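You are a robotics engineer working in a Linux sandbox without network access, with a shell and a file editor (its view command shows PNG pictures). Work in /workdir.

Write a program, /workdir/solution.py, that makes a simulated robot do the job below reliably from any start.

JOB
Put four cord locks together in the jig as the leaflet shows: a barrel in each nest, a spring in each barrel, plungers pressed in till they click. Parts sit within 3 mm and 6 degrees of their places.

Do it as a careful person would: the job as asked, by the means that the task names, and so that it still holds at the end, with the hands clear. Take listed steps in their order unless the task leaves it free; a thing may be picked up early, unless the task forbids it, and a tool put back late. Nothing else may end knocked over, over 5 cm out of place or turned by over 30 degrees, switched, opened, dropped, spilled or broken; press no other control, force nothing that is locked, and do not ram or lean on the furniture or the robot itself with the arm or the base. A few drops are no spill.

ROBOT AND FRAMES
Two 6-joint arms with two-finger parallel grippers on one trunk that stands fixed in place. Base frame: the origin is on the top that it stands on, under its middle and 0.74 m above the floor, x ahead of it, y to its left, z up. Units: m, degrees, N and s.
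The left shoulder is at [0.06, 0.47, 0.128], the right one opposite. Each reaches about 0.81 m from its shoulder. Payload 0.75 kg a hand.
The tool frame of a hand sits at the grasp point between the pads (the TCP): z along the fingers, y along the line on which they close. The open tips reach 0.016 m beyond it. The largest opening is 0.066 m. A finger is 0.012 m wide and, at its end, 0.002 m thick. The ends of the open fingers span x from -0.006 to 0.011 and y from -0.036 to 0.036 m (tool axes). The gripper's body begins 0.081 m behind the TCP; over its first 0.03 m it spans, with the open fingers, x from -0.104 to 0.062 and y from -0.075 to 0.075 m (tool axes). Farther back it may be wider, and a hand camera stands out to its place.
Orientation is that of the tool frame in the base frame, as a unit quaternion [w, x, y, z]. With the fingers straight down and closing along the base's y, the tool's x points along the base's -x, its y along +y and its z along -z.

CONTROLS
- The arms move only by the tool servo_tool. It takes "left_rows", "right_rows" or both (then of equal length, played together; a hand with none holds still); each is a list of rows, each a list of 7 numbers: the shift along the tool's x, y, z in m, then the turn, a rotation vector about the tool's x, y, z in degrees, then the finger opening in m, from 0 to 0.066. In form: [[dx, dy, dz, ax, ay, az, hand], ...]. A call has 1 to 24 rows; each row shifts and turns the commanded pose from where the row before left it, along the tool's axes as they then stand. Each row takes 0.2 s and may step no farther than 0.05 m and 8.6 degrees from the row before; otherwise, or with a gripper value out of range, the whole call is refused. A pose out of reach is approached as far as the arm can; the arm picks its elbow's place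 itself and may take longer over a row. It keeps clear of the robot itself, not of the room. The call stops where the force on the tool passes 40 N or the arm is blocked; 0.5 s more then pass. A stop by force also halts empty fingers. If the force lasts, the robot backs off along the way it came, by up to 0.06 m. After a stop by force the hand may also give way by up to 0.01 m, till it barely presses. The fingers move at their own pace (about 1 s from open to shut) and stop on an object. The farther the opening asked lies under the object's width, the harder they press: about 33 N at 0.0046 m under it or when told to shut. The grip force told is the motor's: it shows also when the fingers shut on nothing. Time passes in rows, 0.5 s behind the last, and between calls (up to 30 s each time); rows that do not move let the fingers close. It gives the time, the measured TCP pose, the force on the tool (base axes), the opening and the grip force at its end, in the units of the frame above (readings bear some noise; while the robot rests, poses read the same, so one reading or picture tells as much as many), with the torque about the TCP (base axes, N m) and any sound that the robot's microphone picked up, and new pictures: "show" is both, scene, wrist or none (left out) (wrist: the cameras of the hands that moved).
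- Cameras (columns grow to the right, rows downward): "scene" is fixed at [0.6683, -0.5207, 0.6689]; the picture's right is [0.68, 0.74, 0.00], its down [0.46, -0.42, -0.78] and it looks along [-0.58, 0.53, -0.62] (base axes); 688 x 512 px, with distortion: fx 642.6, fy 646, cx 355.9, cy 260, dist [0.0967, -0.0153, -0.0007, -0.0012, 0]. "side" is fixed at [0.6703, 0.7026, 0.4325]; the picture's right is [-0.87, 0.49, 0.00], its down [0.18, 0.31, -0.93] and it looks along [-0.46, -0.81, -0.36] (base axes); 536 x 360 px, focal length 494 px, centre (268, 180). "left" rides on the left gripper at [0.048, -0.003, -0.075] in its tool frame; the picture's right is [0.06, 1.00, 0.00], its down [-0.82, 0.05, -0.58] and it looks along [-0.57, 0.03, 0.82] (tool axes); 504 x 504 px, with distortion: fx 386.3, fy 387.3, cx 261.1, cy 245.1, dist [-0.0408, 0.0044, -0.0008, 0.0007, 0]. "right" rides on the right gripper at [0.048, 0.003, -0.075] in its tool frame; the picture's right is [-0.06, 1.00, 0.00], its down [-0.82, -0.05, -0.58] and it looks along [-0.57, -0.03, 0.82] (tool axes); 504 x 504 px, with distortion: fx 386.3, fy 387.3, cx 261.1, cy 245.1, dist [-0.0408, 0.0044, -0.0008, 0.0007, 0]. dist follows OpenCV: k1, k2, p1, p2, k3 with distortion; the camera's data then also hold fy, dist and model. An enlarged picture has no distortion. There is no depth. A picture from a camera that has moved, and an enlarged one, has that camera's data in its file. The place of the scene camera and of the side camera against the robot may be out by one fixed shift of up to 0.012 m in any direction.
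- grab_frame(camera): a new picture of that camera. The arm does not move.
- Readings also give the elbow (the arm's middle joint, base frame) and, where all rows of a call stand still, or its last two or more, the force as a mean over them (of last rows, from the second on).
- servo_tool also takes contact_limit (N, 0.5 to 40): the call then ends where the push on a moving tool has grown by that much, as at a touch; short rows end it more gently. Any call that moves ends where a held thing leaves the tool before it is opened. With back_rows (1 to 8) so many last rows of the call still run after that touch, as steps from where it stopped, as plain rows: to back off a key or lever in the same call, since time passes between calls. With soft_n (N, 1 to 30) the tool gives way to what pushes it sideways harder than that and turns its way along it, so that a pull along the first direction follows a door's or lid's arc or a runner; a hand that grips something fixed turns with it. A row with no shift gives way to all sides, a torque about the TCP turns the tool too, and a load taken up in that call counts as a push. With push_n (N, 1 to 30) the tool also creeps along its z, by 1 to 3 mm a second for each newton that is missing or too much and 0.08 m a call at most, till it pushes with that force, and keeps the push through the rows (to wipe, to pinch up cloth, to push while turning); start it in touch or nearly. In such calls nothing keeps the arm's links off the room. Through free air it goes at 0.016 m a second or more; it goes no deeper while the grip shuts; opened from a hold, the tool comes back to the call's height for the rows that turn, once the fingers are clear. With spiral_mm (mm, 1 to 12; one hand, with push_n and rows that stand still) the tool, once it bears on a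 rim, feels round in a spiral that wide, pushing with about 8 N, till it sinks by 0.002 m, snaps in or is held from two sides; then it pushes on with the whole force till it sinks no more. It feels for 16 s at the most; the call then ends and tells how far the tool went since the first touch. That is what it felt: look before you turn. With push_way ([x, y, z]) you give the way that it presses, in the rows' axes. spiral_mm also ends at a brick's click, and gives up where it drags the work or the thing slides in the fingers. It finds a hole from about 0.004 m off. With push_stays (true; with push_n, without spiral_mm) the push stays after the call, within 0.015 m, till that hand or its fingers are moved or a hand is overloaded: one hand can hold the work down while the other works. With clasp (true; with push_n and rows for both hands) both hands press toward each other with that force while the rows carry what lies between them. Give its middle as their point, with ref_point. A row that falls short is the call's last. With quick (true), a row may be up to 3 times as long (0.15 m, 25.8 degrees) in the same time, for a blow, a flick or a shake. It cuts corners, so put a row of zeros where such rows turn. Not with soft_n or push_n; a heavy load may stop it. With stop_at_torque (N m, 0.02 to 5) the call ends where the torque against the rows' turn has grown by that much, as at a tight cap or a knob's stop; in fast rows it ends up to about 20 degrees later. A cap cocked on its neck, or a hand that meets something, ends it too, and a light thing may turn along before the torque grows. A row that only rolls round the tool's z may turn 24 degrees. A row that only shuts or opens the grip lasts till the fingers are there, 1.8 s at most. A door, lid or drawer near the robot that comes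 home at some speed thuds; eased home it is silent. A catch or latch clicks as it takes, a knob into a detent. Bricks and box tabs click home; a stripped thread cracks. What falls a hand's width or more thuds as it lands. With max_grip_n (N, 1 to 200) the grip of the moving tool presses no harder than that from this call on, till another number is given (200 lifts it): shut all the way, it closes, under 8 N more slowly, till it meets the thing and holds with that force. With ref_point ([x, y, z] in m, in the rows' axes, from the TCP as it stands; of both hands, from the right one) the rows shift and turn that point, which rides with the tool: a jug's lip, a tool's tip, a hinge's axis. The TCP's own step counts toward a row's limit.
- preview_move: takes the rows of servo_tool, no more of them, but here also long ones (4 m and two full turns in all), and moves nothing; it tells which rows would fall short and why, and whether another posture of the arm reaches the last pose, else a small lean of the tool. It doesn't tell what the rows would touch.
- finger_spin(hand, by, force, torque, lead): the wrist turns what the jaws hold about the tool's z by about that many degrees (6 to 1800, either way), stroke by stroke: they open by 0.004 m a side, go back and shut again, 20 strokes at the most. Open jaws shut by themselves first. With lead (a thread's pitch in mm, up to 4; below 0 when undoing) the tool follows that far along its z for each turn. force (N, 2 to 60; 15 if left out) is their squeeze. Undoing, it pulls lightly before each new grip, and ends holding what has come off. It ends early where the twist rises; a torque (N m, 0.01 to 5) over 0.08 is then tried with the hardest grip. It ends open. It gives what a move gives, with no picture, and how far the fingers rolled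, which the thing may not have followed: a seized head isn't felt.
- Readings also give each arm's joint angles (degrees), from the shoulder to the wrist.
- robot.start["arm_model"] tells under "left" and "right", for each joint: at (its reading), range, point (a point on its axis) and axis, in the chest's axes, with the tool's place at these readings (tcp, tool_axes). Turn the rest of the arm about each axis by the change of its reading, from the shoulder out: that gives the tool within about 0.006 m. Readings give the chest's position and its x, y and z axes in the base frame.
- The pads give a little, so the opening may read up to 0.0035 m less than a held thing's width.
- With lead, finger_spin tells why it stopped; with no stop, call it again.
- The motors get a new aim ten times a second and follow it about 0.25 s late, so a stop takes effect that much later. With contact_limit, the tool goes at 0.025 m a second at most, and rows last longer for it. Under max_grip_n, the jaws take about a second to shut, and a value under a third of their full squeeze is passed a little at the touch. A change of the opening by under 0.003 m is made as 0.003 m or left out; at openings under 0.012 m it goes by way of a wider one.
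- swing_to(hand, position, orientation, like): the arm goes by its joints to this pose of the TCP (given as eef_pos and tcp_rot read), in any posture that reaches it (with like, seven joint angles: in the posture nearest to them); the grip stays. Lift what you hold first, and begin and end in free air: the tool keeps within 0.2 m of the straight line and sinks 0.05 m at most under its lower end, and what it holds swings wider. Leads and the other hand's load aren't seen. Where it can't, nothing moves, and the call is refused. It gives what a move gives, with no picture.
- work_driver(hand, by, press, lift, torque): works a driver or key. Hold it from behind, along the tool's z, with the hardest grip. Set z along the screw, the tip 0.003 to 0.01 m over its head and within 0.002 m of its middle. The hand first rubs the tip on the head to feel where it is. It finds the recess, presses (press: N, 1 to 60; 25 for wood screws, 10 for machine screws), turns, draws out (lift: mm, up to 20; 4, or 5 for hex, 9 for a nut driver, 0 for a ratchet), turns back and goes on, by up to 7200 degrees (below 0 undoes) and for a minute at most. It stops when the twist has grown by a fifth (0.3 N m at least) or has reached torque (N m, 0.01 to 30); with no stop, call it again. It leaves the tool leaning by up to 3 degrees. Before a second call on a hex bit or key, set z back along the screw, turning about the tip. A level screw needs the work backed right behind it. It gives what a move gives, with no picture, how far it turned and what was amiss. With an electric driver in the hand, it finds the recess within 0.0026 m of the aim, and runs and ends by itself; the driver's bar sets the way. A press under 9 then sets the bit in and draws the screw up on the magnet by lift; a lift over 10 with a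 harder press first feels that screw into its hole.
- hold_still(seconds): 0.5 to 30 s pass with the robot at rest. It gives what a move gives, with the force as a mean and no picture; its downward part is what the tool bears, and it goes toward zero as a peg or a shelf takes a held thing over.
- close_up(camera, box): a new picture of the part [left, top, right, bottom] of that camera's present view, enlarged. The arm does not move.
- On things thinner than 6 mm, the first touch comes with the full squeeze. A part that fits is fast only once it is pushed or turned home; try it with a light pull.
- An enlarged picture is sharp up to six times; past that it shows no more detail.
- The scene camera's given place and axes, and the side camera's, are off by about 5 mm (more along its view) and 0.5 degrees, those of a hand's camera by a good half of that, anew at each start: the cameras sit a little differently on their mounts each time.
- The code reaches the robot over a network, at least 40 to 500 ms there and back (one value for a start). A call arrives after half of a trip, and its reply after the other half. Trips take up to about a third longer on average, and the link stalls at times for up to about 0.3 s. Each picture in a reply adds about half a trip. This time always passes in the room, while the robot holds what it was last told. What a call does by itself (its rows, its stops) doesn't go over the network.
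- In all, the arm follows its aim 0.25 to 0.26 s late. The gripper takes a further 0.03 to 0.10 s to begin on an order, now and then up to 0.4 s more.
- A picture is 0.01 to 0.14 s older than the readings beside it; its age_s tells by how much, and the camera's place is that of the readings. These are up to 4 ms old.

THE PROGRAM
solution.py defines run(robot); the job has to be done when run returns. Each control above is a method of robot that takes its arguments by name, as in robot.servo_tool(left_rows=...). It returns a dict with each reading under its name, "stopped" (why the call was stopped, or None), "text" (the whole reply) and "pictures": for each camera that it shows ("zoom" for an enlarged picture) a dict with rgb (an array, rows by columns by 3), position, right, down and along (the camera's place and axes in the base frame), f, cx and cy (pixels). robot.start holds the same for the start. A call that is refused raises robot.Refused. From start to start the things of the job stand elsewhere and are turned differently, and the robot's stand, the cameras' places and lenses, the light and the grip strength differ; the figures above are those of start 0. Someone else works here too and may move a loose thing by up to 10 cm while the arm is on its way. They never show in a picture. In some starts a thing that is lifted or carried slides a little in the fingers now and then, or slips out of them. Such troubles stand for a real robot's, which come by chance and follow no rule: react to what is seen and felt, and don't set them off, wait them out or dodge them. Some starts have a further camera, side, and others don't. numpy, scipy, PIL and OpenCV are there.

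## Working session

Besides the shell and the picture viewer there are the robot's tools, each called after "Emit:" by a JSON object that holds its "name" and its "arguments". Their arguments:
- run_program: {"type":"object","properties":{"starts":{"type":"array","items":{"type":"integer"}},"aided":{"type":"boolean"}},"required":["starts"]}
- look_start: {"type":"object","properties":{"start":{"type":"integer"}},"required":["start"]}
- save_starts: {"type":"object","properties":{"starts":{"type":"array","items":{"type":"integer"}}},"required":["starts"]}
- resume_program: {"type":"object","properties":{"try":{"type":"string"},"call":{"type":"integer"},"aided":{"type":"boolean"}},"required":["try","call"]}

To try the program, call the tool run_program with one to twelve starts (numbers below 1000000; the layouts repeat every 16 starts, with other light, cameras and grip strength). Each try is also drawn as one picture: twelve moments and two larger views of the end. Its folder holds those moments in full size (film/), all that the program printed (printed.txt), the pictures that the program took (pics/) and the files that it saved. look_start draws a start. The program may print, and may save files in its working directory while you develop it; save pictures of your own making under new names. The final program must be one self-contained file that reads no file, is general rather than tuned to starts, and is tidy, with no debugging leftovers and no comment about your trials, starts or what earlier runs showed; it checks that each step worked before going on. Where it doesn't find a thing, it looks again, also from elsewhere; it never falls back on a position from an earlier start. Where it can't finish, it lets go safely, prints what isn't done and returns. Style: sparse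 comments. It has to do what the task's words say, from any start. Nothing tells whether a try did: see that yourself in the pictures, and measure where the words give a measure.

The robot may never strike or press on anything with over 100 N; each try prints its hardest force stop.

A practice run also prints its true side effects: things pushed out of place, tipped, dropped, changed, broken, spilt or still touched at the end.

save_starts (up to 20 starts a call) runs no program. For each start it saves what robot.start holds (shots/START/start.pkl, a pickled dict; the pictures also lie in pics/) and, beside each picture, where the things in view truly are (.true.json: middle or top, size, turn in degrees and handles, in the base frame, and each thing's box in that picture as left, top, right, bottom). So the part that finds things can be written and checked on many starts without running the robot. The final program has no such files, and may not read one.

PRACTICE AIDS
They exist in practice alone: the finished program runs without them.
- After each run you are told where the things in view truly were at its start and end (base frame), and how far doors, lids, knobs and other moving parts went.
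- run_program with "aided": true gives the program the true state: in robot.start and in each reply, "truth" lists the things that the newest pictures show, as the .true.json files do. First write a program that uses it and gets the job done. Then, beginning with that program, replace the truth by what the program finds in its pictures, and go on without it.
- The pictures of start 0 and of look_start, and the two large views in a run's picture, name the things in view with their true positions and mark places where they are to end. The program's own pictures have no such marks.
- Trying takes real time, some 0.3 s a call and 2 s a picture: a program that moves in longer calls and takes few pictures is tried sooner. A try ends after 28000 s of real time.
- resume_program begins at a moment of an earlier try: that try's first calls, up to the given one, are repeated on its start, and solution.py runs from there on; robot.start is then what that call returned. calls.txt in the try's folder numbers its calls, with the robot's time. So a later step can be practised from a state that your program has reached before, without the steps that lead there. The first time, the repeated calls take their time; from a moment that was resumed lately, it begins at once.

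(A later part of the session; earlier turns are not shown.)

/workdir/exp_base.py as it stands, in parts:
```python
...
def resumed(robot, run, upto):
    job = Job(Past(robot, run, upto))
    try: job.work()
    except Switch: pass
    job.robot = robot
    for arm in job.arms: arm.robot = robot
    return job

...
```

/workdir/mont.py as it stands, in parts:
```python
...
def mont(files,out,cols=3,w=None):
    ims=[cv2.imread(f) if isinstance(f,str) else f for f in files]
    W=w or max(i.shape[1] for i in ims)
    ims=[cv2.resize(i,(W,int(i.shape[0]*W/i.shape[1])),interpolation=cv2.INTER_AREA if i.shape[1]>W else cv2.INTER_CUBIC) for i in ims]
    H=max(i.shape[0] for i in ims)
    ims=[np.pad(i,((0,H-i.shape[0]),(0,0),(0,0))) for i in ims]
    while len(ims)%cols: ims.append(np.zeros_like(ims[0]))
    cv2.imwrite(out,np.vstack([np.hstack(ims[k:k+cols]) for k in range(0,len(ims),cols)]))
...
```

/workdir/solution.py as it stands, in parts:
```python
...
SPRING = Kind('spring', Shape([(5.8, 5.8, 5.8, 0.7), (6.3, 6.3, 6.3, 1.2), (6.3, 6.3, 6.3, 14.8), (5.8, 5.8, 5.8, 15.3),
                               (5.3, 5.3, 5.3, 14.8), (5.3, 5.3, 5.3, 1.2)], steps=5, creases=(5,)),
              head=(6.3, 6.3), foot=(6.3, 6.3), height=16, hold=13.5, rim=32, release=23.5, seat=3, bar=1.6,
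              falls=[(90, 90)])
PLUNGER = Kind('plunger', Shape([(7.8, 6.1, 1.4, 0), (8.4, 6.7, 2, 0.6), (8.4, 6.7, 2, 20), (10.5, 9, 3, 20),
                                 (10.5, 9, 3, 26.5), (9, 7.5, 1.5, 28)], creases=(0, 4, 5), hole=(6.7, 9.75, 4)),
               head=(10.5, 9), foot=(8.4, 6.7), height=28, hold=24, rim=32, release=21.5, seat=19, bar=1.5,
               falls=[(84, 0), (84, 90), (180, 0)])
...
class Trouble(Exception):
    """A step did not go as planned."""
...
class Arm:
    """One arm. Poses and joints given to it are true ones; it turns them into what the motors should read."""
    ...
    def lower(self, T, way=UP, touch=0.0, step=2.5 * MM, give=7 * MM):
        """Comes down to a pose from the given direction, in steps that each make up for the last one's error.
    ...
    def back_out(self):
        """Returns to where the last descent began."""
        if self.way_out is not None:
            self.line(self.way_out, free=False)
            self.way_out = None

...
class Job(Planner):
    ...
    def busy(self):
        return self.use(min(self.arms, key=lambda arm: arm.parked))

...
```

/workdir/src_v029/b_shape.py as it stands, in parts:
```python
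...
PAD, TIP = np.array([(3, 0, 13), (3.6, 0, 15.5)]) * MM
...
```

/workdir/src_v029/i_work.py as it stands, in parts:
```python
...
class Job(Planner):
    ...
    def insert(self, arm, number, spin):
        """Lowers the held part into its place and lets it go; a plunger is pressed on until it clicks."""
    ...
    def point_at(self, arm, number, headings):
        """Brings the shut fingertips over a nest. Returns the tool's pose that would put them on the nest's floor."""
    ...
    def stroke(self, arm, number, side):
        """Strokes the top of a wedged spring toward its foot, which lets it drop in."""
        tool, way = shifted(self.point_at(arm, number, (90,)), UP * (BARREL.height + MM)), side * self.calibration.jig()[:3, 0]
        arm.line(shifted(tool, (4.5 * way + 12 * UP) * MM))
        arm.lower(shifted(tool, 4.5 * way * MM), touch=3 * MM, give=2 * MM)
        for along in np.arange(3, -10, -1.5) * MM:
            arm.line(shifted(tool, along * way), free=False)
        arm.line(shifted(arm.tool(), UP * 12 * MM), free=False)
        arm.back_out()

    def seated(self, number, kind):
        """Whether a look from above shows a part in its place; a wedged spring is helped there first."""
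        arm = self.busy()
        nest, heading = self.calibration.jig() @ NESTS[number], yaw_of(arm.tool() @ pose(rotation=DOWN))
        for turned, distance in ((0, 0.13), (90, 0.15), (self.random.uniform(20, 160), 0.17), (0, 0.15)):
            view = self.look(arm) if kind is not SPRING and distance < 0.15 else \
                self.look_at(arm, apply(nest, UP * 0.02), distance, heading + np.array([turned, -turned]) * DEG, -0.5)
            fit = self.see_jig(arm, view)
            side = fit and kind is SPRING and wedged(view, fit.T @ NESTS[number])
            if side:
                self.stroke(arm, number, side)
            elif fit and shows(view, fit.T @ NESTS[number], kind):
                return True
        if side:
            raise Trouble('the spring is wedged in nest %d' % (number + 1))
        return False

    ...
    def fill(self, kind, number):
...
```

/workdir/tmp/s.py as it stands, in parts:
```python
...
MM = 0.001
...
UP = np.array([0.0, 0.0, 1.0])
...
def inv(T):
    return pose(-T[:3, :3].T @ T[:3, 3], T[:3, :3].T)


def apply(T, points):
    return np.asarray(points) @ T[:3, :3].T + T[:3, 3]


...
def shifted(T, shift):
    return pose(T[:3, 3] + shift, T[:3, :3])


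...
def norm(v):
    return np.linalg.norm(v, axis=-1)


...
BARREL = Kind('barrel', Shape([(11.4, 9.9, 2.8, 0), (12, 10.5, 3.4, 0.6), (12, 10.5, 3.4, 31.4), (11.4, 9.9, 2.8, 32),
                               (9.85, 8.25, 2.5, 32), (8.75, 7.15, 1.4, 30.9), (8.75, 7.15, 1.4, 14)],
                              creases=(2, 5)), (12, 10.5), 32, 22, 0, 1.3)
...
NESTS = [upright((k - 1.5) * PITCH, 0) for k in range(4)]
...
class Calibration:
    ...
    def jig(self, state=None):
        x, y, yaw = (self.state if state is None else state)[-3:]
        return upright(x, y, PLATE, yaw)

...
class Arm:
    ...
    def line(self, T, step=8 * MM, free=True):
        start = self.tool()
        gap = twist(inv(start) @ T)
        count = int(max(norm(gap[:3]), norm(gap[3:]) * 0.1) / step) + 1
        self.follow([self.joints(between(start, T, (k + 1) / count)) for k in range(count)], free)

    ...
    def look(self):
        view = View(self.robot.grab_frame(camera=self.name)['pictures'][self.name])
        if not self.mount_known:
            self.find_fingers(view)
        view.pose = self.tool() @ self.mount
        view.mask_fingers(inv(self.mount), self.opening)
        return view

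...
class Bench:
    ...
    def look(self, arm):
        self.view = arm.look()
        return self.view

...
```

```bash
cd /workdir && cat > tmp/m31.py <<'EOF'
import sys,cv2,glob
sys.path.insert(0,'/workdir')
from mont import mont
ims=[]
for f in sorted(glob.glob('/workdir/runs/031_start1033/pics/*.png'))[3:]:
    im=cv2.imread(f)[60:330,130:400]; im=cv2.resize(im,None,fx=1.6,fy=1.6,interpolation=cv2.INTER_CUBIC)
    cv2.putText(im,f[-12:],(5,18),0,0.55,(0,255,255),1); ims.append(im)
mont(ims,'/workdir/tmp/o.png',4,430)
EOF
./py tmp/m31.py; sed -n 1,130p src/b_shape.py
```

```text
# ---------------------------------------------------------------- shapes

class Shape:
    """A skin over rounded rectangles (half x, half y, corner radius, z; mm), listed from the outside in.
    A cord hole (half y, z, radius) shows as a circle on both long sides."""

    def __init__(self, rings, steps=3, creases=(), hole=None):
        rings = np.array(rings, float) * MM
        quarter = np.repeat(np.arange(4), steps + 1)
        angle = (quarter + np.tile(np.linspace(0, 1, steps + 1), 4)) * np.pi / 2
        side = np.array([(1, 1), (-1, 1), (-1, -1), (1, -1)])[quarter]
        grid = np.array([np.c_[side * (hx - r + 1e-6, hy - r + 1e-6) + r * np.c_[np.cos(angle), np.sin(angle)],
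                               np.full(len(angle), z)] for hx, hy, r, z in rings])
        ahead = np.roll(grid, -1, axis=1)
        quads = np.stack([grid[:-1], ahead[:-1], ahead[1:], grid[1:]], axis=2)
        normals = unit(np.cross(quads[:, :, 2] - quads[:, :, 0], quads[:, :, 3] - quads[:, :, 1]))
        closed = np.concatenate([np.broadcast_to(-UP, normals[:1].shape), normals,
                                 np.broadcast_to(UP, normals[:1].shape)])
        crease = np.zeros(grid.shape[:2], bool)
        crease[list(creases)] = True
        self.vertices = grid.reshape(-1, 3)
        self.quads, self.normals = quads.reshape(-1, 4, 3), normals.reshape(-1, 3)
        self.start = np.concatenate([grid, grid[:-1]]).reshape(-1, 3)
        self.end = np.concatenate([ahead, grid[1:]]).reshape(-1, 3)
        self.faces = np.stack([np.concatenate([closed[:-1], np.roll(normals, 1, axis=1)]).reshape(-1, 3),
                               np.concatenate([closed[1:], normals]).reshape(-1, 3)], axis=1)
        self.crease = np.r_[crease.ravel(), np.zeros(len(self.normals), bool)]
        for sign in (1, -1) if hole else ():
            circle = (about('y', np.arange(12) * np.pi / 6) @ UP * hole[2] + (0, sign * hole[0], hole[1])) * MM
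            self.start, self.end = np.r_[self.start, circle], np.r_[self.end, np.roll(circle, 1, axis=0)]
            self.faces = np.r_[self.faces, np.tile((0, sign, 0), (12, 2, 1))]
            self.crease = np.r_[self.crease, np.ones(12, bool)]
        for (hx, hy, radius, z), sign in (rings[-1], 1), (rings[0], -1):
            x, y = np.array([hx, hy]) - 0.3 * radius * (sign < 0)
            self.quads = np.r_[self.quads, [[(x, y, z), (-x, y, z), (-x, -y, z), (x, -y, z)][::sign]]]
            self.normals = np.r_[self.normals, [UP * sign]]

    def edges(self, eye):
        """Indices of the outlines and creases that face the eye."""
        facing = np.einsum('nkj,nj->nk', self.faces, eye - self.start) > 0
        outline = facing[:, 0] != facing[:, 1]
        return np.flatnonzero(outline | (self.crease & facing.all(1)))

    def hides(self, points, eye):
        front = np.einsum('nj,nj->n', self.normals, eye - self.quads[:, 0]) > 0
        quads, normals = self.quads[front], self.normals[front]
        rays = unit(eye - points)
        reach = (np.einsum('nj,nj->n', normals, quads[:, 0]) - points @ normals.T) / (rays @ normals.T + 1e-12)
        hit = reach > 0.3 * MM
        for k in range(4):
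            inward = np.cross(normals, quads[:, (k + 1) % 4] - quads[:, k])
            hit &= points @ inward.T + reach * (rays @ inward.T) >= np.einsum('nj,nj->n', inward, quads[:, k])
        return hit.any(1)


class Wire:
    """Bare lines that are always in sight."""

    def __init__(self, lines):
        self.start, self.end, self.vertices = lines[:, 0], lines[:, 1], lines.reshape(-1, 3)

    def edges(self, eye):
        return np.arange(len(self.start))

    def hides(self, points, eye):
        return np.zeros(len(points), bool)


def finger_lines(opening):
    """Outer ridge, tip and inner ridge of each finger in the tool's frame."""
    lines = np.array([[(8.5, 2.5, 15.5), (14.7, 14.3, -14)], [(8.5, 0, 15.5), (-1.2, 0, 15.5)],
                      [(-1.2, 0, 15.5), (-15.2, 3.8, -24)]]) * MM + (0, opening / 2, 0)
    return np.r_[lines, lines * (1, -1, 1)]


def hand_points(opening):
    """Points on the hand in the tool's frame, each with the room it needs."""
    half = opening / 2 / MM
    finger = [(x, half + y, z, room) for z, xs, ys, room in
              ((15.5, (-1, 8.5), (0, 2.5), 1), (0, (-7, 12), (1.5, 9), 3), (-14, (-12, 15), (3, 14.5), 4),
               (-40, (-21, 20), (5, 25), 7), (-66, (-30, 27), (5, 40), 9)) for x in xs for y in ys]
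    rail = [(x, y, z, 10) for x in (-35, 0, 35) for y in (25, max(55, half + 42)) for z in (-81, -120)]
    bracket = [(x, y, z, 10) for x, z in ((-70, -81), (-104, -88), (-104, -120), (-80, -150), (62, -72), (62, -100))
               for y in (0, 24)]
    wrist = [(x, y, z, 10) for x, y in ((-38, 0), (-27, 27), (0, 38), (27, 27), (38, 0)) for z in (-160, -205)]
    points = np.array(finger + rail + bracket + wrist) * MM
    return np.r_[points, points * (1, -1, 1, 1)]


class Kind:
    """A sort of part. In mm: the half sizes of its head and its foot, its height, how high up the fingers take it,
    and above the jig's plate the rim that it enters, its foot when it is let go and its foot at the end.
    `bar` is the score from which a patch of a picture counts as one; `falls` are the leans and rolls (degrees)
    in which it may lie when it has fallen over."""

    def __init__(self, name, shape, head, foot, height, hold, rim, release, seat, bar, falls):
        self.name, self.shape, self.bar, self.head, self.foot = name, shape, bar, np.array(head) * MM, np.array(foot) * MM
        self.height, self.hold, self.rim, self.release, self.seat = np.array([height, hold, rim, release, seat]) * MM
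        self.round = head[0] == head[1]
        self.middle = UP * self.height / 2
        self.corners = np.array([(x * half[0], y * half[1], z, MM) for half, z in ((self.foot, 0), (self.head, self.height))
                                 for x in (-1, 1) for y in (-1, 1)])
        self.rests = []
        for lean, roll in np.array([(0, 0), *falls]) * DEG:
            R = about('y', lean) @ about('z', roll)
            self.rests.append(pose(-R @ self.middle - UP * ((shape.vertices - self.middle) @ R[2]).min(), R))


BARREL = Kind('barrel', Shape([(11.4, 9.9, 2.8, 0), (12, 10.5, 3.4, 0.6), (12, 10.5, 3.4, 31.4), (11.4, 9.9, 2.8, 32),
                               (9.85, 8.25, 2.5, 32), (8.75, 7.15, 1.4, 30.9), (8.75, 7.15, 1.4, 14)],
                              creases=(0, 2, 5), hole=(10.5, 24.75, 4.05)),
              head=(12, 10.5), foot=(12, 10.5), height=32, hold=22, rim=11.6, release=0.5, seat=0, bar=1.48,
              falls=[(90, 0), (90, 90), (180, 0), (90, 45), (90, -45), (70, 0), (70, 90), (110, 0), (110, 90)])
SPRING = Kind('spring', Shape([(5.8, 5.8, 5.8, 0.7), (6.3, 6.3, 6.3, 1.2), (6.3, 6.3, 6.3, 14.8), (5.8, 5.8, 5.8, 15.3),
                               (5.3, 5.3, 5.3, 14.8), (5.3, 5.3, 5.3, 1.2)], steps=5, creases=(5,)),
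              head=(6.3, 6.3), foot=(6.3, 6.3), height=16, hold=13.5, rim=32, release=23.5, seat=3, bar=1.6,
              falls=[(90, 90)])
PLUNGER = Kind('plunger', Shape([(7.8, 6.1, 1.4, 0), (8.4, 6.7, 2, 0.6), (8.4, 6.7, 2, 20), (10.5, 9, 3, 20),
                                 (10.5, 9, 3, 26.5), (9, 7.5, 1.5, 28)], creases=(0, 4, 5), hole=(6.7, 9.75, 4)),
               head=(10.5, 9), foot=(8.4, 6.7), height=28, hold=24, rim=32, release=21.5, seat=19, bar=1.5,
               falls=[(84, 0), (84, 90), (180, 0)])
KINDS = BARREL, SPRING, PLUNGER
NEST = Shape([(17.5, 16, 2.5, 0), (17.5, 16, 2.5, 11.6), (13.85, 12.35, 1, 11.6), (12.35, 10.85, 0.2, 10.1),
              (12.35, 10.85, 0.2, 0)], creases=(1, 3))
RIM = np.array([(15.7, 14.2, 11.6), (-15.7, 14.2, 11.6), (-15.7, -14.2, 11.6), (15.7, -14.2, 11.6)]) * MM
PAD, TIP = np.array([(3, 0, 13), (3.6, 0, 15.5)]) * MM
PITCH, PLATE, PLATE_HALF, NEST_DEPTH = 56 * MM, 10 * MM, np.array([132, 30]) * MM, 11.6 * MM
NESTS = [upright((k - 1.5) * PITCH, 0) for k in range(4)]
```

View /workdir/tmp/o.png

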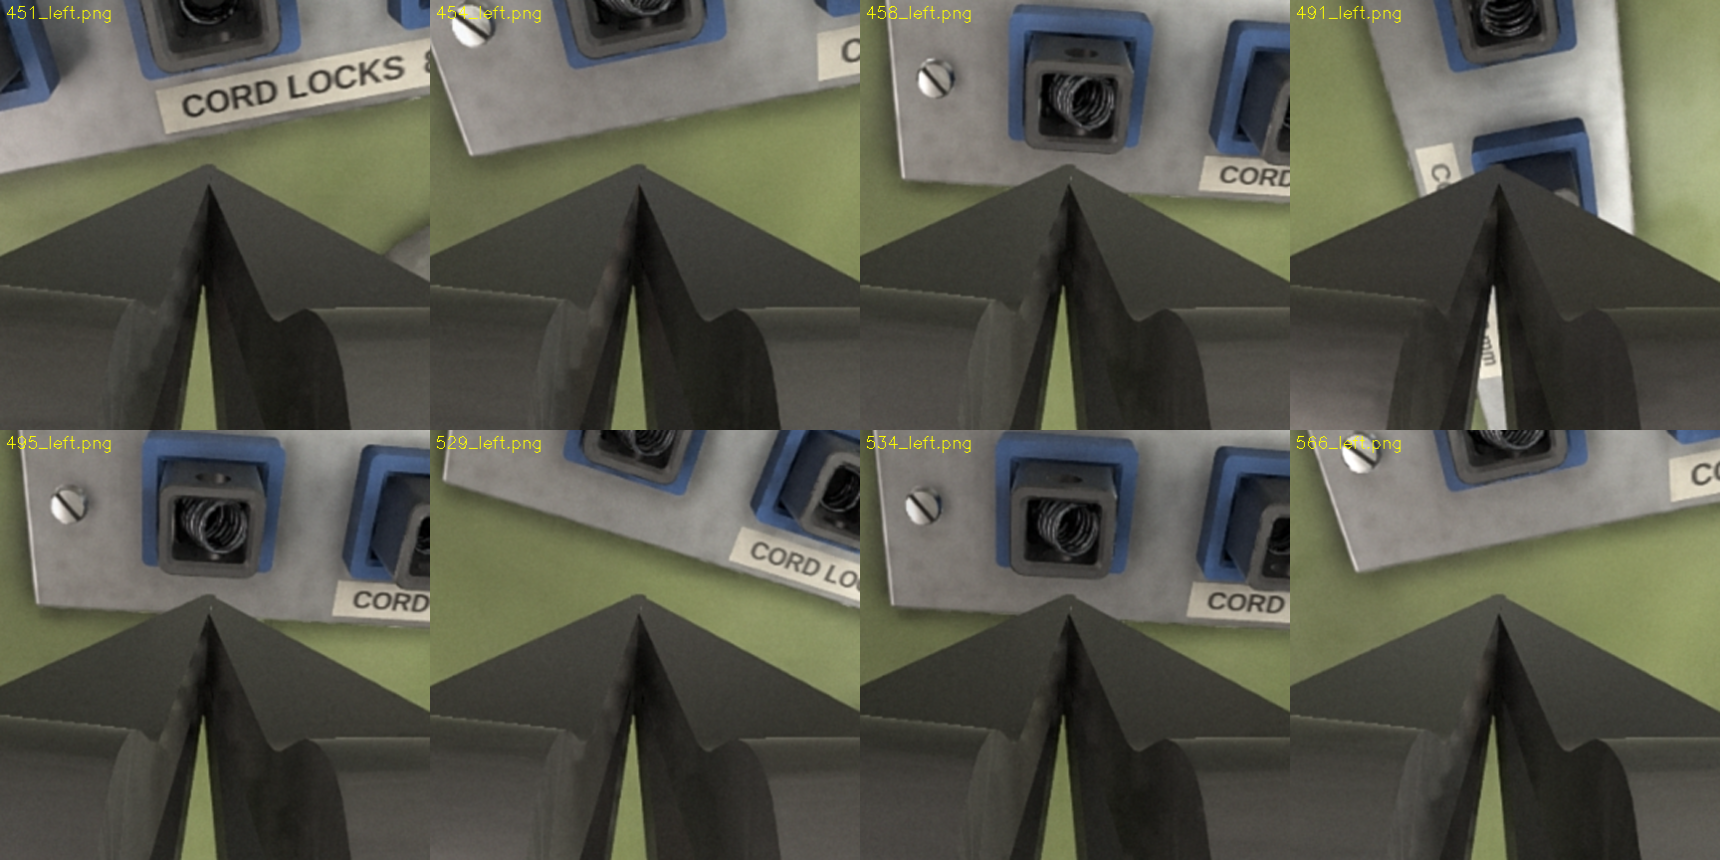

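```bash
cd /workdir && cat > exp3.py <<'EOF'


def upgraded(robot, name, upto):
    job = resumed(robot, name, upto)
    g = globals()
    g['TIP'] = np.array((3.6, 0, 15.5)) * MM
    for f in ('e_arm', 'h_job', 'i_work'):
        exec(open('/workdir/src/%s.py' % f).read(), g)
    job.__class__ = g['Job']
    for arm in job.arms: arm.__class__ = g['Arm']
    return job

def tell(arm, nest, word):
    t = arm.reply.get('truth', []); t = t['things'] if isinstance(t, dict) else t
    near = [(x['centre'], x['tilt'], x['foot_top_z']) for x in t if norm(np.array(x['centre'][:2]) - nest[:2, 3]) < 0.03 and 'spring' in x['name']]
    print(word, (apply(inv(nest) @ arm.tool(), TIP) / MM).round(1), arm.force, *near)
EOF
cat > exp4.py <<'EOF'

def main(robot):
    job = upgraded(robot, '027_start1033', 398)
    arm, number, side = job.busy(), 3, -1
    tool = shifted(job.point_at(arm, number, (90,)), UP * (BARREL.height + MM))
    way = side * job.calibration.jig()[:3, 0]
    nest = job.calibration.jig() @ NESTS[number]
    print(way, nest[:3, 3], [x for x in arm.reply['truth'] if 'spring' in x['name']][-1:] if isinstance(arm.reply['truth'], list) else '')
    arm.line(shifted(tool, (4.5 * way + 12 * UP) * MM)); tell(arm, nest, 'over')
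    arm.lower(shifted(tool, 4.5 * way * MM), touch=3 * MM, give=2 * MM); tell(arm, nest, 'down')
    for along in np.arange(3, -14, -1.5) * MM:
        arm.line(shifted(tool, along * way), free=False); tell(arm, nest, 'drag %.1f' % (along / MM))
    arm.line(shifted(arm.tool(), UP * 12 * MM), free=False); tell(arm, nest, 'up')
    arm.back_out(); job.look(arm); tell(arm, nest, 'out')
run = main
EOF
cat src_v027/[a-z]_*.py exp_base.py exp3.py exp4.py > solution.py; python3 -m py_compile solution.py; grep -h "drag\|down\|over\|up " runs/028_start38/printed.txt | cut -c1-200
```

```text
over tip [-5.5 -0.6 46.8] open 0.0 [-0.7 -4.9  1. ] [('barrel', [0.126, 0.094, 0.026], 0, [0.01, 0.042]), ('spring', [0.125, 0.094, 0.034], 28, [0.023, 0.044])]
down tip [-4.  -0.1 33.1] open 0.0 [ 0.  -3.4  4.9] [('barrel', [0.126, 0.094, 0.026], 0, [0.01, 0.042]), ('spring', [0.125, 0.094, 0.034], 28, [0.023, 0.044])]
drag -3.0 tip [-4.4 -0.3 32.9] open 0.0 [-0.1 -9.   1.8] [('barrel', [0.126, 0.094, 0.026], 0, [0.01, 0.042]), ('spring', [0.125, 0.094, 0.034], 28, [0.023, 0.044])]
drag -1.5 tip [-3.   0.1 31.2] open 0.0 [  2.  -11.2   1.7] [('barrel', [0.126, 0.094, 0.026], 0, [0.01, 0.042]), ('spring', [0.125, 0.094, 0.033], 29, [0.023, 0.044])]
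drag 0.0 tip [-1.9 -0.6 31.4] open 0.0 [  2.1 -10.9  -1. ] [('barrel', [0.126, 0.095, 0.026], 0, [0.01, 0.042]), ('spring', [0.125, 0.095, 0.033], 31, [0.023, 0.044])]
drag 1.5 tip [ 0.5 -0.1 32.7] open 0.0 [-0.7  2.4 -0.8] [('barrel', [0.126, 0.094, 0.026], 0, [0.01, 0.042]), ('spring', [0.125, 0.094, 0.034], 25, [0.024, 0.044])]
drag 3.0 tip [ 2.2 -0.5 32.7] open 0.0 [-0.2 -3.4 -2.3] [('barrel', [0.126, 0.094, 0.026], 0, [0.01, 0.042]), ('spring', [0.126, 0.094, 0.034], 22, [0.024, 0.044])]
drag 4.5 tip [ 3.6  0.4 32.1] open 0.0 [  1.5 -11.2   1.3] [('barrel', [0.126, 0.094, 0.026], 0, [0.01, 0.042]), ('spring', [0.127, 0.094, 0.021], 0, [0.013, 0.029])]
drag 6.0 tip [ 5.5 -0.8 32.4] open 0.0 [-0.7 -0.3 -2.3] [('barrel', [0.126, 0.094, 0.026], 0, [0.01, 0.042]), ('spring', [0.127, 0.094, 0.021], 0, [0.013, 0.029])]
drag 7.5 tip [ 7.4 -0.4 32.9] open 0.0 [ 0.6 -5.9  0.5] [('barrel', [0.126, 0.094, 0.026], 0, [0.01, 0.042]), ('spring', [0.127, 0.094, 0.021], 0, [0.013, 0.029])]
drag 9.0 tip [ 7.8 -0.1 32.3] open 0.0 [ 1.8 -7.2  0. ] [('barrel', [0.126, 0.094, 0.026], 0, [0.01, 0.042]), ('spring', [0.127, 0.094, 0.021], 0, [0.013, 0.029])]
drag 10.5 tip [ 9.6 -0.6 32. ] open 0.0 [ 1.3 -9.   0.7] [('barrel', [0.126, 0.094, 0.026], 0, [0.01, 0.042]), ('spring', [0.127, 0.094, 0.021], 0, [0.013, 0.029])]
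drag 12.0 tip [11.   0.9 31.7] open 0.0 [ 0.6 -7.   0.3] [('barrel', [0.126, 0.094, 0.026], 0, [0.01, 0.042]), ('spring', [0.127, 0.094, 0.021], 0, [0.013, 0.029])]
drag 13.5 tip [13.7 -0.9 32. ] open 0.0 [ 0.1  2.5 -3.8] [('barrel', [0.126, 0.094, 0.026], 0, [0.01, 0.042]), ('spring', [0.127, 0.094, 0.021], 0, [0.013, 0.029])]
up tip [14.1  0.9 46.9] open 0.0 [-1.   6.9 -4.8] [('barrel', [0.126, 0.094, 0.026], 0, [0.01, 0.042]), ('spring', [0.127, 0.094, 0.021], 0, [0.013, 0.029])]
up tip [14.1  0.9 46.9] open 0.0 [-1.   6.9 -4.8] [('barrel', [0.126, 0.094, 0.026], 0, [0.01, 0.042]), ('spring', [0.127, 0.094, 0.021], 0, [0.013, 0.029])]
```

Emit:
{"name": "resume_program", "arguments": {"try": "027_start1033", "call": 398, "aided": true}}

```text
start 1033: the program ran to its end; ended at 541 s after 40 calls; force stops 0; side effects: none; picture: runs/032_start1033/film.png
truly, at the start (base frame, m): cord lock barrel middle [0.124, 0.342, 0.016], turned -75.0 degrees; steel spring middle [0.097, 0.279, 0.008], turned -114.0 degrees; cord lock barrel middle [-0.023, 0.133, 0.016], turned -82.0 degrees; steel spring middle [0.261, 0.195, 0.008], turned -126.0 degrees; cord lock barrel middle [-0.001, 0.204, 0.016], turned -69.0 degrees; steel spring middle [0.263, 0.303, 0.008], turned -53.0 degrees; cord lock barrel middle [0.028, 0.114, 0.016], turned -50.0 degrees; steel spring middle [0.207, 0.105, 0.008], turned -77.0 degrees; cord lock plunger middle [0.193, -0.171, 0.014], turned -69.0 degrees; cord lock plunger middle [0.078, -0.235, 0.014], turned -114.0 degrees; cord lock plunger middle [0.022, -0.116, 0.014], turned -104.0 degrees; cord lock plunger middle [0.154, -0.266, 0.014], turned -63.0 degrees; shock cord reel middle [0.5, -0.43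, 0.043], turned 30.0 degrees; shock cord reel middle [0.52, -0.31, 0.043], turned 154.0 degrees
truly, at the end (base frame, m): cord lock barrel middle [0.124, 0.124, 0.026], turned -90.0 degrees; steel spring middle [0.123, 0.125, 0.021], turned -24.0 degrees; cord lock barrel middle [0.124, 0.068, 0.026], turned -90.0 degrees; cord lock barrel middle [0.124, -0.044, 0.026], turned 90.0 degrees; steel spring middle [0.124, 0.068, 0.021], turned 17.0 degrees; cord lock barrel middle [0.124, 0.012, 0.026], turned -90.0 degrees; cord lock plunger middle [0.193, -0.171, 0.014], turned -69.0 degrees; cord lock plunger middle [0.078, -0.235, 0.014], turned -114.0 degrees; cord lock plunger middle [0.022, -0.116, 0.014], turned -104.0 degrees; cord lock plunger middle [0.154, -0.266, 0.014], turned -63.0 degrees; shock cord reel middle [0.5, -0.43, 0.043], turned 30.0 degrees; leaflet middle [0.454, 0.037, 0.133], turned -96.0 degrees; shock cord reel middle [0.52, -0.31, 0.043], turned 154.0 degrees
[-1.70636527e-04 -9.99999985e-01 -0.00000000e+00] [0.11623083 0.12546873 0.01      ] [{'name': 'steel spring', 'centre': [0.124, 0.068, 0.021], 'size': [0.013, 0.013, 0.016], 'yaw': 17.0, 'tilt': 0, 'foot_top_z': [0.013, 0.029]}]
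over [-3.9  0.6 43.9] [-1.2  3.8 -4. ] ([0.125, 0.124, 0.034], 28, [0.023, 0.045])
down [-4.   0.5 32.1] [-0.9  3.   4.3] ([0.125, 0.124, 0.034], 28, [0.023, 0.045])
drag 3.0 [-3.6  0.2 32.6] [ 0.6 -4.1  0.2] ([0.125, 0.124, 0.034], 28, [0.023, 0.045])
drag 1.5 [-2.3  0.2 32.8] [ 0.4 -5.1 -1.2] ([0.125, 0.124, 0.034], 28, [0.023, 0.045])
drag 0.0 [-0.1  0.6 32.4] [-0.1  2.  -2.8] ([0.125, 0.124, 0.033], 29, [0.022, 0.045])
drag -1.5 [-0.8  0.2 35.6] [ 0.3 -1.8  1.7] ([0.123, 0.125, 0.021], 0, [0.013, 0.029])
drag -3.0 [ 3.5  0.3 32.4] [-0.3 -0.5 -1.1] ([0.123, 0.125, 0.021], 0, [0.013, 0.029])
drag -4.5 [ 3.7  0.4 32.4] [ 0.7 -7.2  0. ] ([0.123, 0.125, 0.021], 0, [0.013, 0.029])
drag -6.0 [ 5.2  0.6 32.8] [ 0.7 -4.3  0.9] ([0.123, 0.125, 0.021], 0, [0.013, 0.029])
drag -7.5 [ 7.4  0.2 31.4] [ 2.  -6.  -1.1] ([0.123, 0.125, 0.021], 0, [0.013, 0.029])
drag -9.0 [ 8.9  0.6 32.6] [-0.7 -2.5  0.1] ([0.123, 0.125, 0.021], 0, [0.013, 0.029])
drag -10.5 [ 9.3  0.7 32.2] [ 0.5 -6.5  0.3] ([0.123, 0.125, 0.021], 0, [0.013, 0.029])
drag -12.0 [10.5  0.8 31.9] [ 1.3 -9.5  0.4] ([0.123, 0.125, 0.021], 0, [0.013, 0.029])
drag -13.5 [12.5  0.4 31.6] [ 0.4 -4.1 -2.2] ([0.123, 0.125, 0.021], 0, [0.013, 0.029])
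up [12.6  0.5 41.8] [ 1.2 -0.2 -3.3] ([0.123, 0.125, 0.021], 0, [0.013, 0.029])
out [-0.   0.9 75. ] [ 1.5 -3.8 -2.7] ([0.123, 0.125, 0.021], 0, [0.013, 0.029])
```

```bash
cd /workdir && python3 - <<'EOF'
p='src/i_work.py'; s=open(p).read()
s=s.replace("""        tool, way = shifted(self.point_at(arm, number, (90,)), UP * (BARREL.height + MM)), side * self.calibration.jig()[:3, 0]
""","""        tool = shifted(self.point_at(arm, number, (90,)), UP * (BARREL.height + self.random.uniform(-0.8, 0.5) * MM))
        way = side * self.calibration.jig()[:3, 0]
""")
s=s.replace("""        arm = self.busy()
        nest, heading = self.calibration.jig() @ NESTS[number], yaw_of""","""        arm, caught = self.busy(), False
        nest, heading = self.calibration.jig() @ NESTS[number], yaw_of""")
s=s.replace("""            if side:
                self.stroke(arm, number, side)
""","""            if side:
                caught = True
                self.stroke(arm, number, side)
""")
s=s.replace("""        if side:
            raise Trouble('the spring is wedged""","""        if caught:
            raise Trouble('the spring is wedged""")
open(p,'w').write(s)
EOF
cat > exp4.py <<'EOF'

def main(robot):
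    job = upgraded(robot, *WHERE)
    arm, number = job.busy(), 3
    nest = job.calibration.jig() @ NESTS[number]
    old = job.stroke
    def stroke(*a):
        old(*a); tell(arm, nest, 'stroked')
    job.stroke = stroke
    job.fill(SPRING, number); tell(arm, nest, 'filled')
    print([[k.name for k in kinds] for kinds in job.filled])
    if WHERE[1] == 398:
        lower = Arm.lower
        def skip(self, T, way=UP, touch=0.0, step=2.5 * MM, give=7 * MM):
            return 0 if give > 40 * MM and self.load else lower(self, T, way, touch, step, give)
        Arm.lower = skip
        job.fill(PLUNGER, number)
        print('clicked', job.clicked, [(x['centre'], x['tilt']) for x in job.busy().reply['truth'] if 'plunger' in x['name']])
run = main
EOF
(cat src_v027/[a-z]_*.py exp_base.py exp3.py; echo "WHERE='027_start1033',398"; cat exp4.py) > solution.py; python3 -m py_compile solution.py
```

```text
(no output)
```

Emit:
{"name": "resume_program", "arguments": {"try": "027_start1033", "call": 398, "aided": true}}

```text
start 1033: the program ran to its end; ended at 658 s after 144 calls; force stops 0; side effects: none; picture: runs/033_start1033/film.png
truly, at the start (base frame, m): cord lock barrel middle [0.124, 0.342, 0.016], turned -75.0 degrees; steel spring middle [0.097, 0.279, 0.008], turned -114.0 degrees; cord lock barrel middle [-0.023, 0.133, 0.016], turned -82.0 degrees; steel spring middle [0.261, 0.195, 0.008], turned -126.0 degrees; cord lock barrel middle [-0.001, 0.204, 0.016], turned -69.0 degrees; steel spring middle [0.263, 0.303, 0.008], turned -53.0 degrees; cord lock barrel middle [0.028, 0.114, 0.016], turned -50.0 degrees; steel spring middle [0.207, 0.105, 0.008], turned -77.0 degrees; cord lock plunger middle [0.193, -0.171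, 0.014], turned -69.0 degrees; cord lock plunger middle [0.078, -0.235, 0.014], turned -114.0 degrees; cord lock plunger middle [0.022, -0.116, 0.014], turned -104.0 degrees; cord lock plunger middle [0.154, -0.266, 0.014], turned -63.0 degrees; shock cord reel middle [0.5, -0.43, 0.043], turned 30.0 degrees; shock cord reel middle [0.52, -0.31, 0.043], turned 154.0 degrees
truly, at the end (base frame, m): cord lock barrel middle [0.124, 0.124, 0.026], turned -90.0 degrees; steel spring middle [0.123, 0.124, 0.021], turned -43.0 degrees; cord lock barrel middle [0.124, 0.068, 0.026], turned -90.0 degrees; cord lock barrel middle [0.124, -0.044, 0.026], turned 90.0 degrees; steel spring middle [0.124, 0.068, 0.021], turned 17.0 degrees; cord lock barrel middle [0.124, 0.012, 0.026], turned -90.0 degrees; cord lock plunger middle [0.124, 0.124, 0.043], turned -89.0 degrees; cord lock plunger middle [0.078, -0.235, 0.014], turned -114.0 degrees; cord lock plunger middle [0.022, -0.116, 0.014], turned -104.0 degrees; cord lock plunger middle [0.154, -0.266, 0.014], turned -63.0 degrees; leaflet middle [0.454, 0.037, 0.133], turned -96.0 degrees
stroked [ 2.6 -0.2 75.8] [ 0.2  1.8 -3.3] ([0.125, 0.124, 0.034], 22, [0.023, 0.044])
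stroked [ 1.5  0.3 76.1] [-1.   1.5 -2.1] ([0.124, 0.124, 0.021], 0, [0.013, 0.029])
filled [-16.1  -9.9  94. ] [ 0.1  0.5 -1.4] ([0.124, 0.124, 0.021], 0, [0.013, 0.029])
[['barrel', 'spring'], ['barrel', 'spring'], ['barrel', 'spring'], ['barrel', 'spring']]
clicked {3} [([0.124, 0.124, 0.043], 0), ([0.078, -0.235, 0.014], 0), ([0.022, -0.116, 0.014], 0), ([0.154, -0.266, 0.014], 0)]
```

```bash
cd /workdir; grep -n "wedge\|ring\|TROUBLE\|GONE\|pressed" runs/033_start1033/notes.txt | tail -9; cp -r src src_v033
```

```text
157:fill spring 3 [2.56]
168:grip spring left 0.011 0.0126 16.147 [ 0.53  1.08 -0.94 -0.06 -0.08  0.7 ]
177:insert spring left 3 25.1022 25.1246 2.4776 12.8276 99.9632
178:   ring 40 0.1421
180:   wedge -1 0.5192132
186:   wedge -1 0.5713856
192:   wedge 1 0.32711613
193:   ring 0.49053073
219:pressed 0
```

```bash
cd /workdir && cat src/a_geom.py src/c_view.py src/d_kin.py
```

```text
"""Assembles four cord locks in the jig: barrels, then springs, then plungers.

The arms' readings are only roughly right, so every grasp and every insertion is steered by
the hand camera: shape models are fitted to the edges in its picture, which gives the part and
its target in one frame.
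"""
import contextlib
import copy
import functools
import itertools
import re

import cv2
import numpy as np
from scipy import ndimage
from scipy.spatial.transform import Rotation

MM = 0.001
DEG = np.pi / 180
UP = np.array([0.0, 0.0, 1.0])
DOWN = np.diag([-1.0, 1.0, -1.0])
WIDE = 0.066


# ---------------------------------------------------------------- poses

def pose(position=(0, 0, 0), rotation=None):
    T = np.eye(4)
    T[:3, 3] = position
    if rotation is not None:
        T[:3, :3] = rotation
    return T


def turn(vector):
    return Rotation.from_rotvec(vector).as_matrix()


def about(axis, angle):
    c, s, zero = np.cos(angle), np.sin(angle), np.zeros_like(angle, float)
    rows = [[c, zero, s], [zero, zero + 1, zero], [-s, zero, c]] if axis == 'y' else \
        [[c, -s, zero], [s, c, zero], [zero, zero, zero + 1]]
    return np.moveaxis(np.array(rows), (0, 1), (-2, -1))


def rotvec(R):
    return Rotation.from_matrix(R[:3, :3]).as_rotvec()


def upright(x, y, z=0.0, yaw=0.0):
    return pose((x, y, z), turn(UP * yaw))


def inv(T):
    return pose(-T[:3, :3].T @ T[:3, 3], T[:3, :3].T)


def apply(T, points):
    return np.asarray(points) @ T[:3, :3].T + T[:3, 3]


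def carried(poses, points):
    return points[..., :3] @ np.swapaxes(poses[:, :3, :3], 1, 2) + poses[:, None, :3, 3]


def twist(T):
    return np.r_[T[:3, 3], rotvec(T)]


def untwist(v):
    return pose(v[:3], turn(v[3:]))


def shifted(T, shift):
    T = T.copy()
    T[..., :3, 3] += shift
    return T


def between(A, B, share):
    return pose(A[:3, 3] + share * (B[:3, 3] - A[:3, 3]), A[:3, :3] @ turn(share * rotvec(inv(A) @ B)))


def yaw_of(T):
    return np.arctan2(T[1, 0] - T[0, 1], T[0, 0] + T[1, 1])


def lean_of(T):
    return np.arccos(np.clip(T[2, 2], -1, 1))


def tilt_of(tools):
    return np.arccos(np.clip(-tools[..., 2, 2], -1, 1))


def spread_of(shift, angle):
    return np.r_[np.broadcast_to(shift, 3) * MM, np.broadcast_to(angle, 3) * DEG]


def norm(v):
    return np.linalg.norm(v, axis=-1)


def unit(v):
    return v / np.maximum(norm(v), 1e-12)[..., None]


# ---------------------------------------------------------------- pictures

def balanced(rgb):
    """The log of a picture's colours, with its cast taken out by the hue of the green top. White stays white."""
    tone = cv2.GaussianBlur(np.log(rgb.astype(np.float32) + 20), (0, 0), 0.6)
    red, green, blue = cv2.split(cv2.blur(tone, (5, 5))[::3, ::3])
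    top = green - (red + blue) / 2 > 0.1
    warmth = np.clip(np.median((red - green)[top]) + 0.06, -0.2, 0.2) if top.mean() > 0.02 else 0
    return tone + np.clip((np.log(275) - tone.min(2, keepdims=True)) / 0.3, 0, 1).astype(np.float32) * np.float32([-warmth, 0, warmth])


class View:
    """One picture with its lens and the camera's pose."""
    BORDER = 60

    def __init__(self, picture):
        self.rgb = np.asarray(picture['rgb'], np.uint8)
        self.pose = pose(picture['position'], Rotation.from_matrix(
            np.array([picture['right'], picture['down'], picture['along']]).T).as_matrix())
        self.f = np.array([picture['f'], picture.get('fy', picture['f'])], float)
        self.centre = np.array([picture['cx'], picture['cy']], float) - 0.5
        self.dist = np.array(picture.get('dist', np.zeros(5)), float)
        self.size = np.array(self.rgb.shape[1::-1])
        self.tone = balanced(self.rgb)
        self.blind = np.zeros(self.rgb.shape[:2], np.uint8)

    def ridges(self):
        """For eight directions, where the picture has an edge across that direction."""
        dx, dy = (cv2.Sobel(self.tone, cv2.CV_32F, *order, scale=1.4 / 8) for order in ((1, 0), (0, 1)))
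        maps = []
        for angle in np.arange(8) * np.pi / 8:
            slope = (dx * np.float32(np.cos(angle)) + dy * np.float32(np.sin(angle))) ** 2
            slope = slope[..., 0] + slope[..., 1] + slope[..., 2]
            clear = slope / (slope + 0.08 ** 2) * (self.blind == 0)
            maps.append(np.pad(cv2.GaussianBlur(clear, (0, 0), 1.2) - cv2.GaussianBlur(clear, (0, 0), 5), self.BORDER))
        return maps

    def table(self):
        """The pixels that surely show the bare green top, and those that do so with its glare and deep shade."""
        tone = cv2.GaussianBlur(self.tone, (0, 0), 1.2)
        red, green, blue = np.moveaxis(tone, 2, 0)
        tint, greenish = green - (red + blue) / 2, (green > red - 0.03) & (green >= blue) & (self.blind == 0)
        likely = greenish & (tint > 0.08)
        if likely.mean() < 0.02:
            return likely & False, likely & False
        sure = likely & (tint > 0.5 * np.median(tint[likely])) & (green > np.median(green[likely]) - 0.7)
        smooth = greenish & ((tint > 0.015) | (self.rgb[..., 1] > 245)) \
            & (norm(np.concatenate(np.gradient(tone, axis=(0, 1)), axis=2)) < 0.043)
        count, patches = cv2.connectedComponents(cv2.morphologyEx(smooth.astype(np.uint8), cv2.MORPH_OPEN, disc(7)))
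        joined = np.bincount(patches[sure], minlength=count) > 0.15 * np.bincount(patches.ravel(), minlength=count)
        return sure, sure | (joined[patches] & (patches > 0))

    def slim(self):
        """A copy that keeps only what mapping needs."""
        view = copy.copy(self)
        view.table, view.rgb, view.tone, view.ridges = self.table, None, None, None
        return view

    def project(self, points):
        """Pixels of points given in the camera's frame."""
        x, y = np.clip(points[:, :2] / np.maximum(points[:, 2:], 1e-4), -1.6, 1.6).T
        k1, k2, p1, p2, k3 = self.dist
        r2 = x * x + y * y
        gain = 1 + r2 * (k1 + r2 * (k2 + r2 * k3))
        return np.c_[x * gain + 2 * p1 * x * y + p2 * (r2 + 2 * x * x),
                     y * gain + 2 * p2 * x * y + p1 * (r2 + 2 * y * y)] * self.f + self.centre

    def rays(self, pixels):
        matrix = np.array([[self.f[0], 0, self.centre[0]], [0, self.f[1], self.centre[1]], [0, 0, 1]])
        flat = cv2.undistortPoints(np.array(pixels, float).reshape(-1, 1, 2), matrix, self.dist)[:, 0]
        return np.c_[flat, np.ones(len(flat))]

    def on_plane(self, pixels, height):
        rays = self.rays(pixels) @ self.pose[:3, :3].T
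        return self.pose[:3, 3] + rays * (height - self.pose[2, 3]) / np.minimum(rays[:, 2:], -0.05)

    def mask_fingers(self, tool, opening):
        self.blind = np.zeros_like(self.blind)
        for outer, tip, inner in self.project(apply(tool, finger_lines(opening).reshape(-1, 3))).reshape(2, 3, 2, 2):
            ends = [line[0] + 1000 * unit(line[1] - line[0]) for line in (inner, outer)]
            cv2.fillPoly(self.blind, [np.array([outer[0], *tip, *ends], np.int32)], 1)
        self.blind = cv2.dilate(self.blind, np.ones((7, 7), np.uint8))
        for stale in ('ridges', 'table'):
            self.__dict__.pop(stale, None)

    def sees(self, pixels, margin=3):
        inside = ((pixels >= margin) & (pixels <= self.size - 1 - margin)).all(1)
        col, row = np.clip(np.round(pixels).astype(int), 0, self.size - 1).T
        return inside & (self.blind[row, col] == 0)


def sample(image, pixels):
    pixels = pixels.astype(np.float32)
    return cv2.remap(image, pixels[..., 0], pixels[..., 1], cv2.INTER_LINEAR, borderMode=cv2.BORDER_REPLICATE)


def disc(diameter):
    return cv2.getStructuringElement(cv2.MORPH_ELLIPSE, (int(diameter) | 1,) * 2)


class Outline:
    """Points on the visible edges of a rigid group [(shape, place in the group)] standing at T in the camera."""

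    def __init__(self, view, group, T, others=(), spacing=4.0):
        points, along, edge = [], [], []
        for number, (shape, place) in enumerate(group):
            ids = shape.edges(inv(T @ place)[:3, 3])
            start, end = apply(place, shape.start[ids]), apply(place, shape.end[ids])
            length = norm(view.project(apply(T, end)) - view.project(apply(T, start)))
            count = np.minimum(np.round(length / spacing + 0.2), 60).astype(int)
            which = np.repeat(np.arange(len(ids)), count)
            share = (np.arange(len(which)) - np.repeat(np.cumsum(count) - count, count) + 0.5) / count[which]
            points.append(start[which] + share[:, None] * (end - start)[which])
            along.append(unit(end - start)[which])
            edge.append(ids[which] + 10000 * number)
        points, along, edge = np.concatenate(points), np.concatenate(along), np.concatenate(edge)
        seen = apply(T, points)
        keep = view.sees(view.project(seen)) & (seen[:, 2] > 0.02)
        for shape, at in [(shape, T @ place) for shape, place in group] + list(others):
            pixels, cover = view.project(seen), view.project(apply(at, shape.vertices))
            near = keep & ((pixels >= cover.min(0) - 1) & (pixels <= cover.max(0) + 1)).all(1)
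            if near.any():
                keep[near] = ~shape.hides(apply(inv(at), seen[near]), inv(at)[:3, 3])
        self.view, self.points, self.along, self.edge = view, points[keep], along[keep], edge[keep]

    def pixels(self, T):
        return self.view.project(apply(T, self.points))

    def normals(self, T):
        step = unit(self.view.project(apply(T, self.points + self.along * 1e-4)) - self.pixels(T))
        return np.c_[step[:, 1], -step[:, 0]]

    def slopes(self, T, offsets):
        """Contrast across each point at the given offsets, averaged with its neighbours on the same edge."""
        pixels, normals = self.pixels(T), self.normals(T)
        spots = pixels[:, None] + offsets[None, :, None] * normals[:, None]
        slope = sample(self.view.tone, spots + 0.7 * normals[:, None]) - \
            sample(self.view.tone, spots - 0.7 * normals[:, None])
        total, count = slope.copy(), np.ones(len(slope))
        for k in (-2, -1, 1, 2):
            same = np.roll(self.edge, k) == self.edge
            total[same] += np.roll(slope, k, axis=0)[same]
            count += same
        return norm(total) / count[:, None]

    def jacobian(self, T):
        pixels, normals = self.pixels(T), self.normals(T)
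        return np.stack([np.einsum('nj,nj->n', self.pixels(T @ untwist(step)) - pixels, normals)
                         for step in np.eye(6) * 1e-5], axis=1) / 1e-5

    def misses(self, T, reach):
        """For each point the offset to the likeliest edge in the picture, and how clear that edge is."""
        offsets = np.arange(-reach - 1, reach + 1.01, 0.5)
        slope = self.slopes(T, offsets)
        inner = slope[:, 1:-1]
        peak = (inner >= slope[:, :-2]) & (inner > slope[:, 2:])
        worth = peak * inner / (inner + 0.15) * np.exp(-0.5 * (offsets[1:-1] / (0.6 * reach)) ** 2)
        best = worth.argmax(1) + 1
        low, mid, high = (slope[np.arange(len(slope)), best + k] for k in (-1, 0, 1))
        miss = offsets[best] + 0.25 * np.clip((high - low) / np.maximum(2 * mid - low - high, 1e-6), -2, 2)
        return miss, (worth.max(1) > 0) * mid ** 2 / (mid ** 2 + 0.06 ** 2)


class Fit:
    """Moves a group from T until its edges lie on the picture's. `spread` tells how far T may be off."""

    def __init__(self, view, group, T, spread, others=(), reaches=(8, 6, 4, 3, 2, 2), prior=None):
        prior = T if prior is None else prior
        stiffness = np.diag(np.asarray(spread, float) ** -2)
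        self.T, self.support, self.count, self.cov = T, 0.0, 0, np.linalg.inv(stiffness)
        for reach in reaches:
            outline = Outline(view, group, T, others)
            if len(outline.points) < 12:
                return
            miss, clear = outline.misses(T, reach)
            J, off, step = outline.jacobian(T), twist(inv(prior) @ T), np.zeros(6)
            for width in np.linspace(0.6, 0.25, 5) * reach:
                weight = clear / (1 + ((miss - J @ step) / width) ** 2) ** 2 / (0.6 * reach) ** 2
                normal = J.T @ (J * weight[:, None]) + stiffness
                step = np.linalg.solve(normal, J.T @ (weight * miss) - stiffness @ off)
            T = T @ untwist(step)
        self.T, self.count, self.cov = T, len(miss), np.linalg.inv(normal)
        self.support = float(np.mean(clear * np.exp(-0.5 * ((miss - J @ step) / 0.7) ** 2)))

    def evidence(self):
        return (self.support - 0.35) * np.sqrt(self.count)


def search(view, group, seeds, spread, others=(), radius=20, keep=3, prior=None):
    """Slides each seed's outline over the picture, fits from the best few places and returns the best fit."""
    found, width = [], 2 * radius + 1
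    for T in seeds:
        outline = Outline(view, group, T, others)
        if len(outline.points) < 12:
            continue
        normals = outline.normals(T)
        ways = np.round(np.arctan2(normals[:, 1], normals[:, 0]) / (np.pi / 8)).astype(int) % 8
        corners = np.round(outline.pixels(T)).astype(int) + View.BORDER - radius
        score = sum(view.ridges[way][row:row + width, col:col + width] for way, (col, row) in zip(ways, corners))
        depth = apply(T, outline.points)[:, 2].mean()
        for row, col in np.argwhere((score == ndimage.maximum_filter(score, 7)) & (score >= 0.6 * score.max())):
            shift = np.r_[(np.array([col, row]) - radius) / view.f * depth, 0]
            found.append((score[row, col] / (len(ways) + 10), shifted(T, shift), T if prior is None else prior))
    found.sort(key=lambda entry: -entry[0])
    fits = [Fit(view, group, start, spread, others, prior=centre) for _, start, centre in found[:keep]]
    return max(fits, key=Fit.evidence, default=None)


# ---------------------------------------------------------------- kinematics

class Chain:
    """Joints: heading, upper arm's lean, elbow, forearm roll, wrist pitch, wrist roll."""

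    def __init__(self, model, chest):
        points = np.array(model['point'], float)
        self.shoulder = points[1] + chest
        self.upper, self.fore = norm(points[3] - points[1]), norm(points[5] - points[3])
        self.hand = norm(np.array(model['tcp']) - points[5])

    def forward(self, q):
        """The tool's pose for one set of joints or for many."""
        q = np.asarray(q).T
        R = about('z', q[0]) @ about('y', q[1])
        elbow = self.shoulder + R[..., 2] * self.upper
        R = R @ about('y', q[2])
        wrist = elbow + R[..., 2] * self.fore
        R = R @ about('z', q[3]) @ about('y', q[4]) @ about('z', q[5])
        T = np.zeros(R.shape[:-2] + (4, 4))
        T[..., :3, :3], T[..., :3, 3], T[..., 3, 3] = R, wrist + R[..., 2] * self.hand, 1
        return T

    def inverse(self, T):
        """Joints for one pose or for many; one that is out of reach gives a stretched elbow."""
        x, y, z = (T[..., :3, 3] - T[..., :3, 2] * self.hand - self.shoulder).T
        out = np.hypot(x, y)
        bend = np.arccos(np.clip((out ** 2 + z ** 2 - self.upper ** 2 - self.fore ** 2)
                                 / (2 * self.upper * self.fore), -1, 1))
        lean = np.arctan2(out, z) - np.arctan2(self.fore * np.sin(bend), self.upper + self.fore * np.cos(bend))
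        heading = np.arctan2(y, x)
        R = np.swapaxes(about('z', heading) @ about('y', lean + bend), -1, -2) @ T[..., :3, :3]
        return np.array([heading, lean, bend, np.arctan2(R[..., 1, 2], R[..., 0, 2]),
                         np.arccos(np.clip(R[..., 2, 2], -1, 1)), np.arctan2(R[..., 2, 1], -R[..., 2, 0])]).T
```

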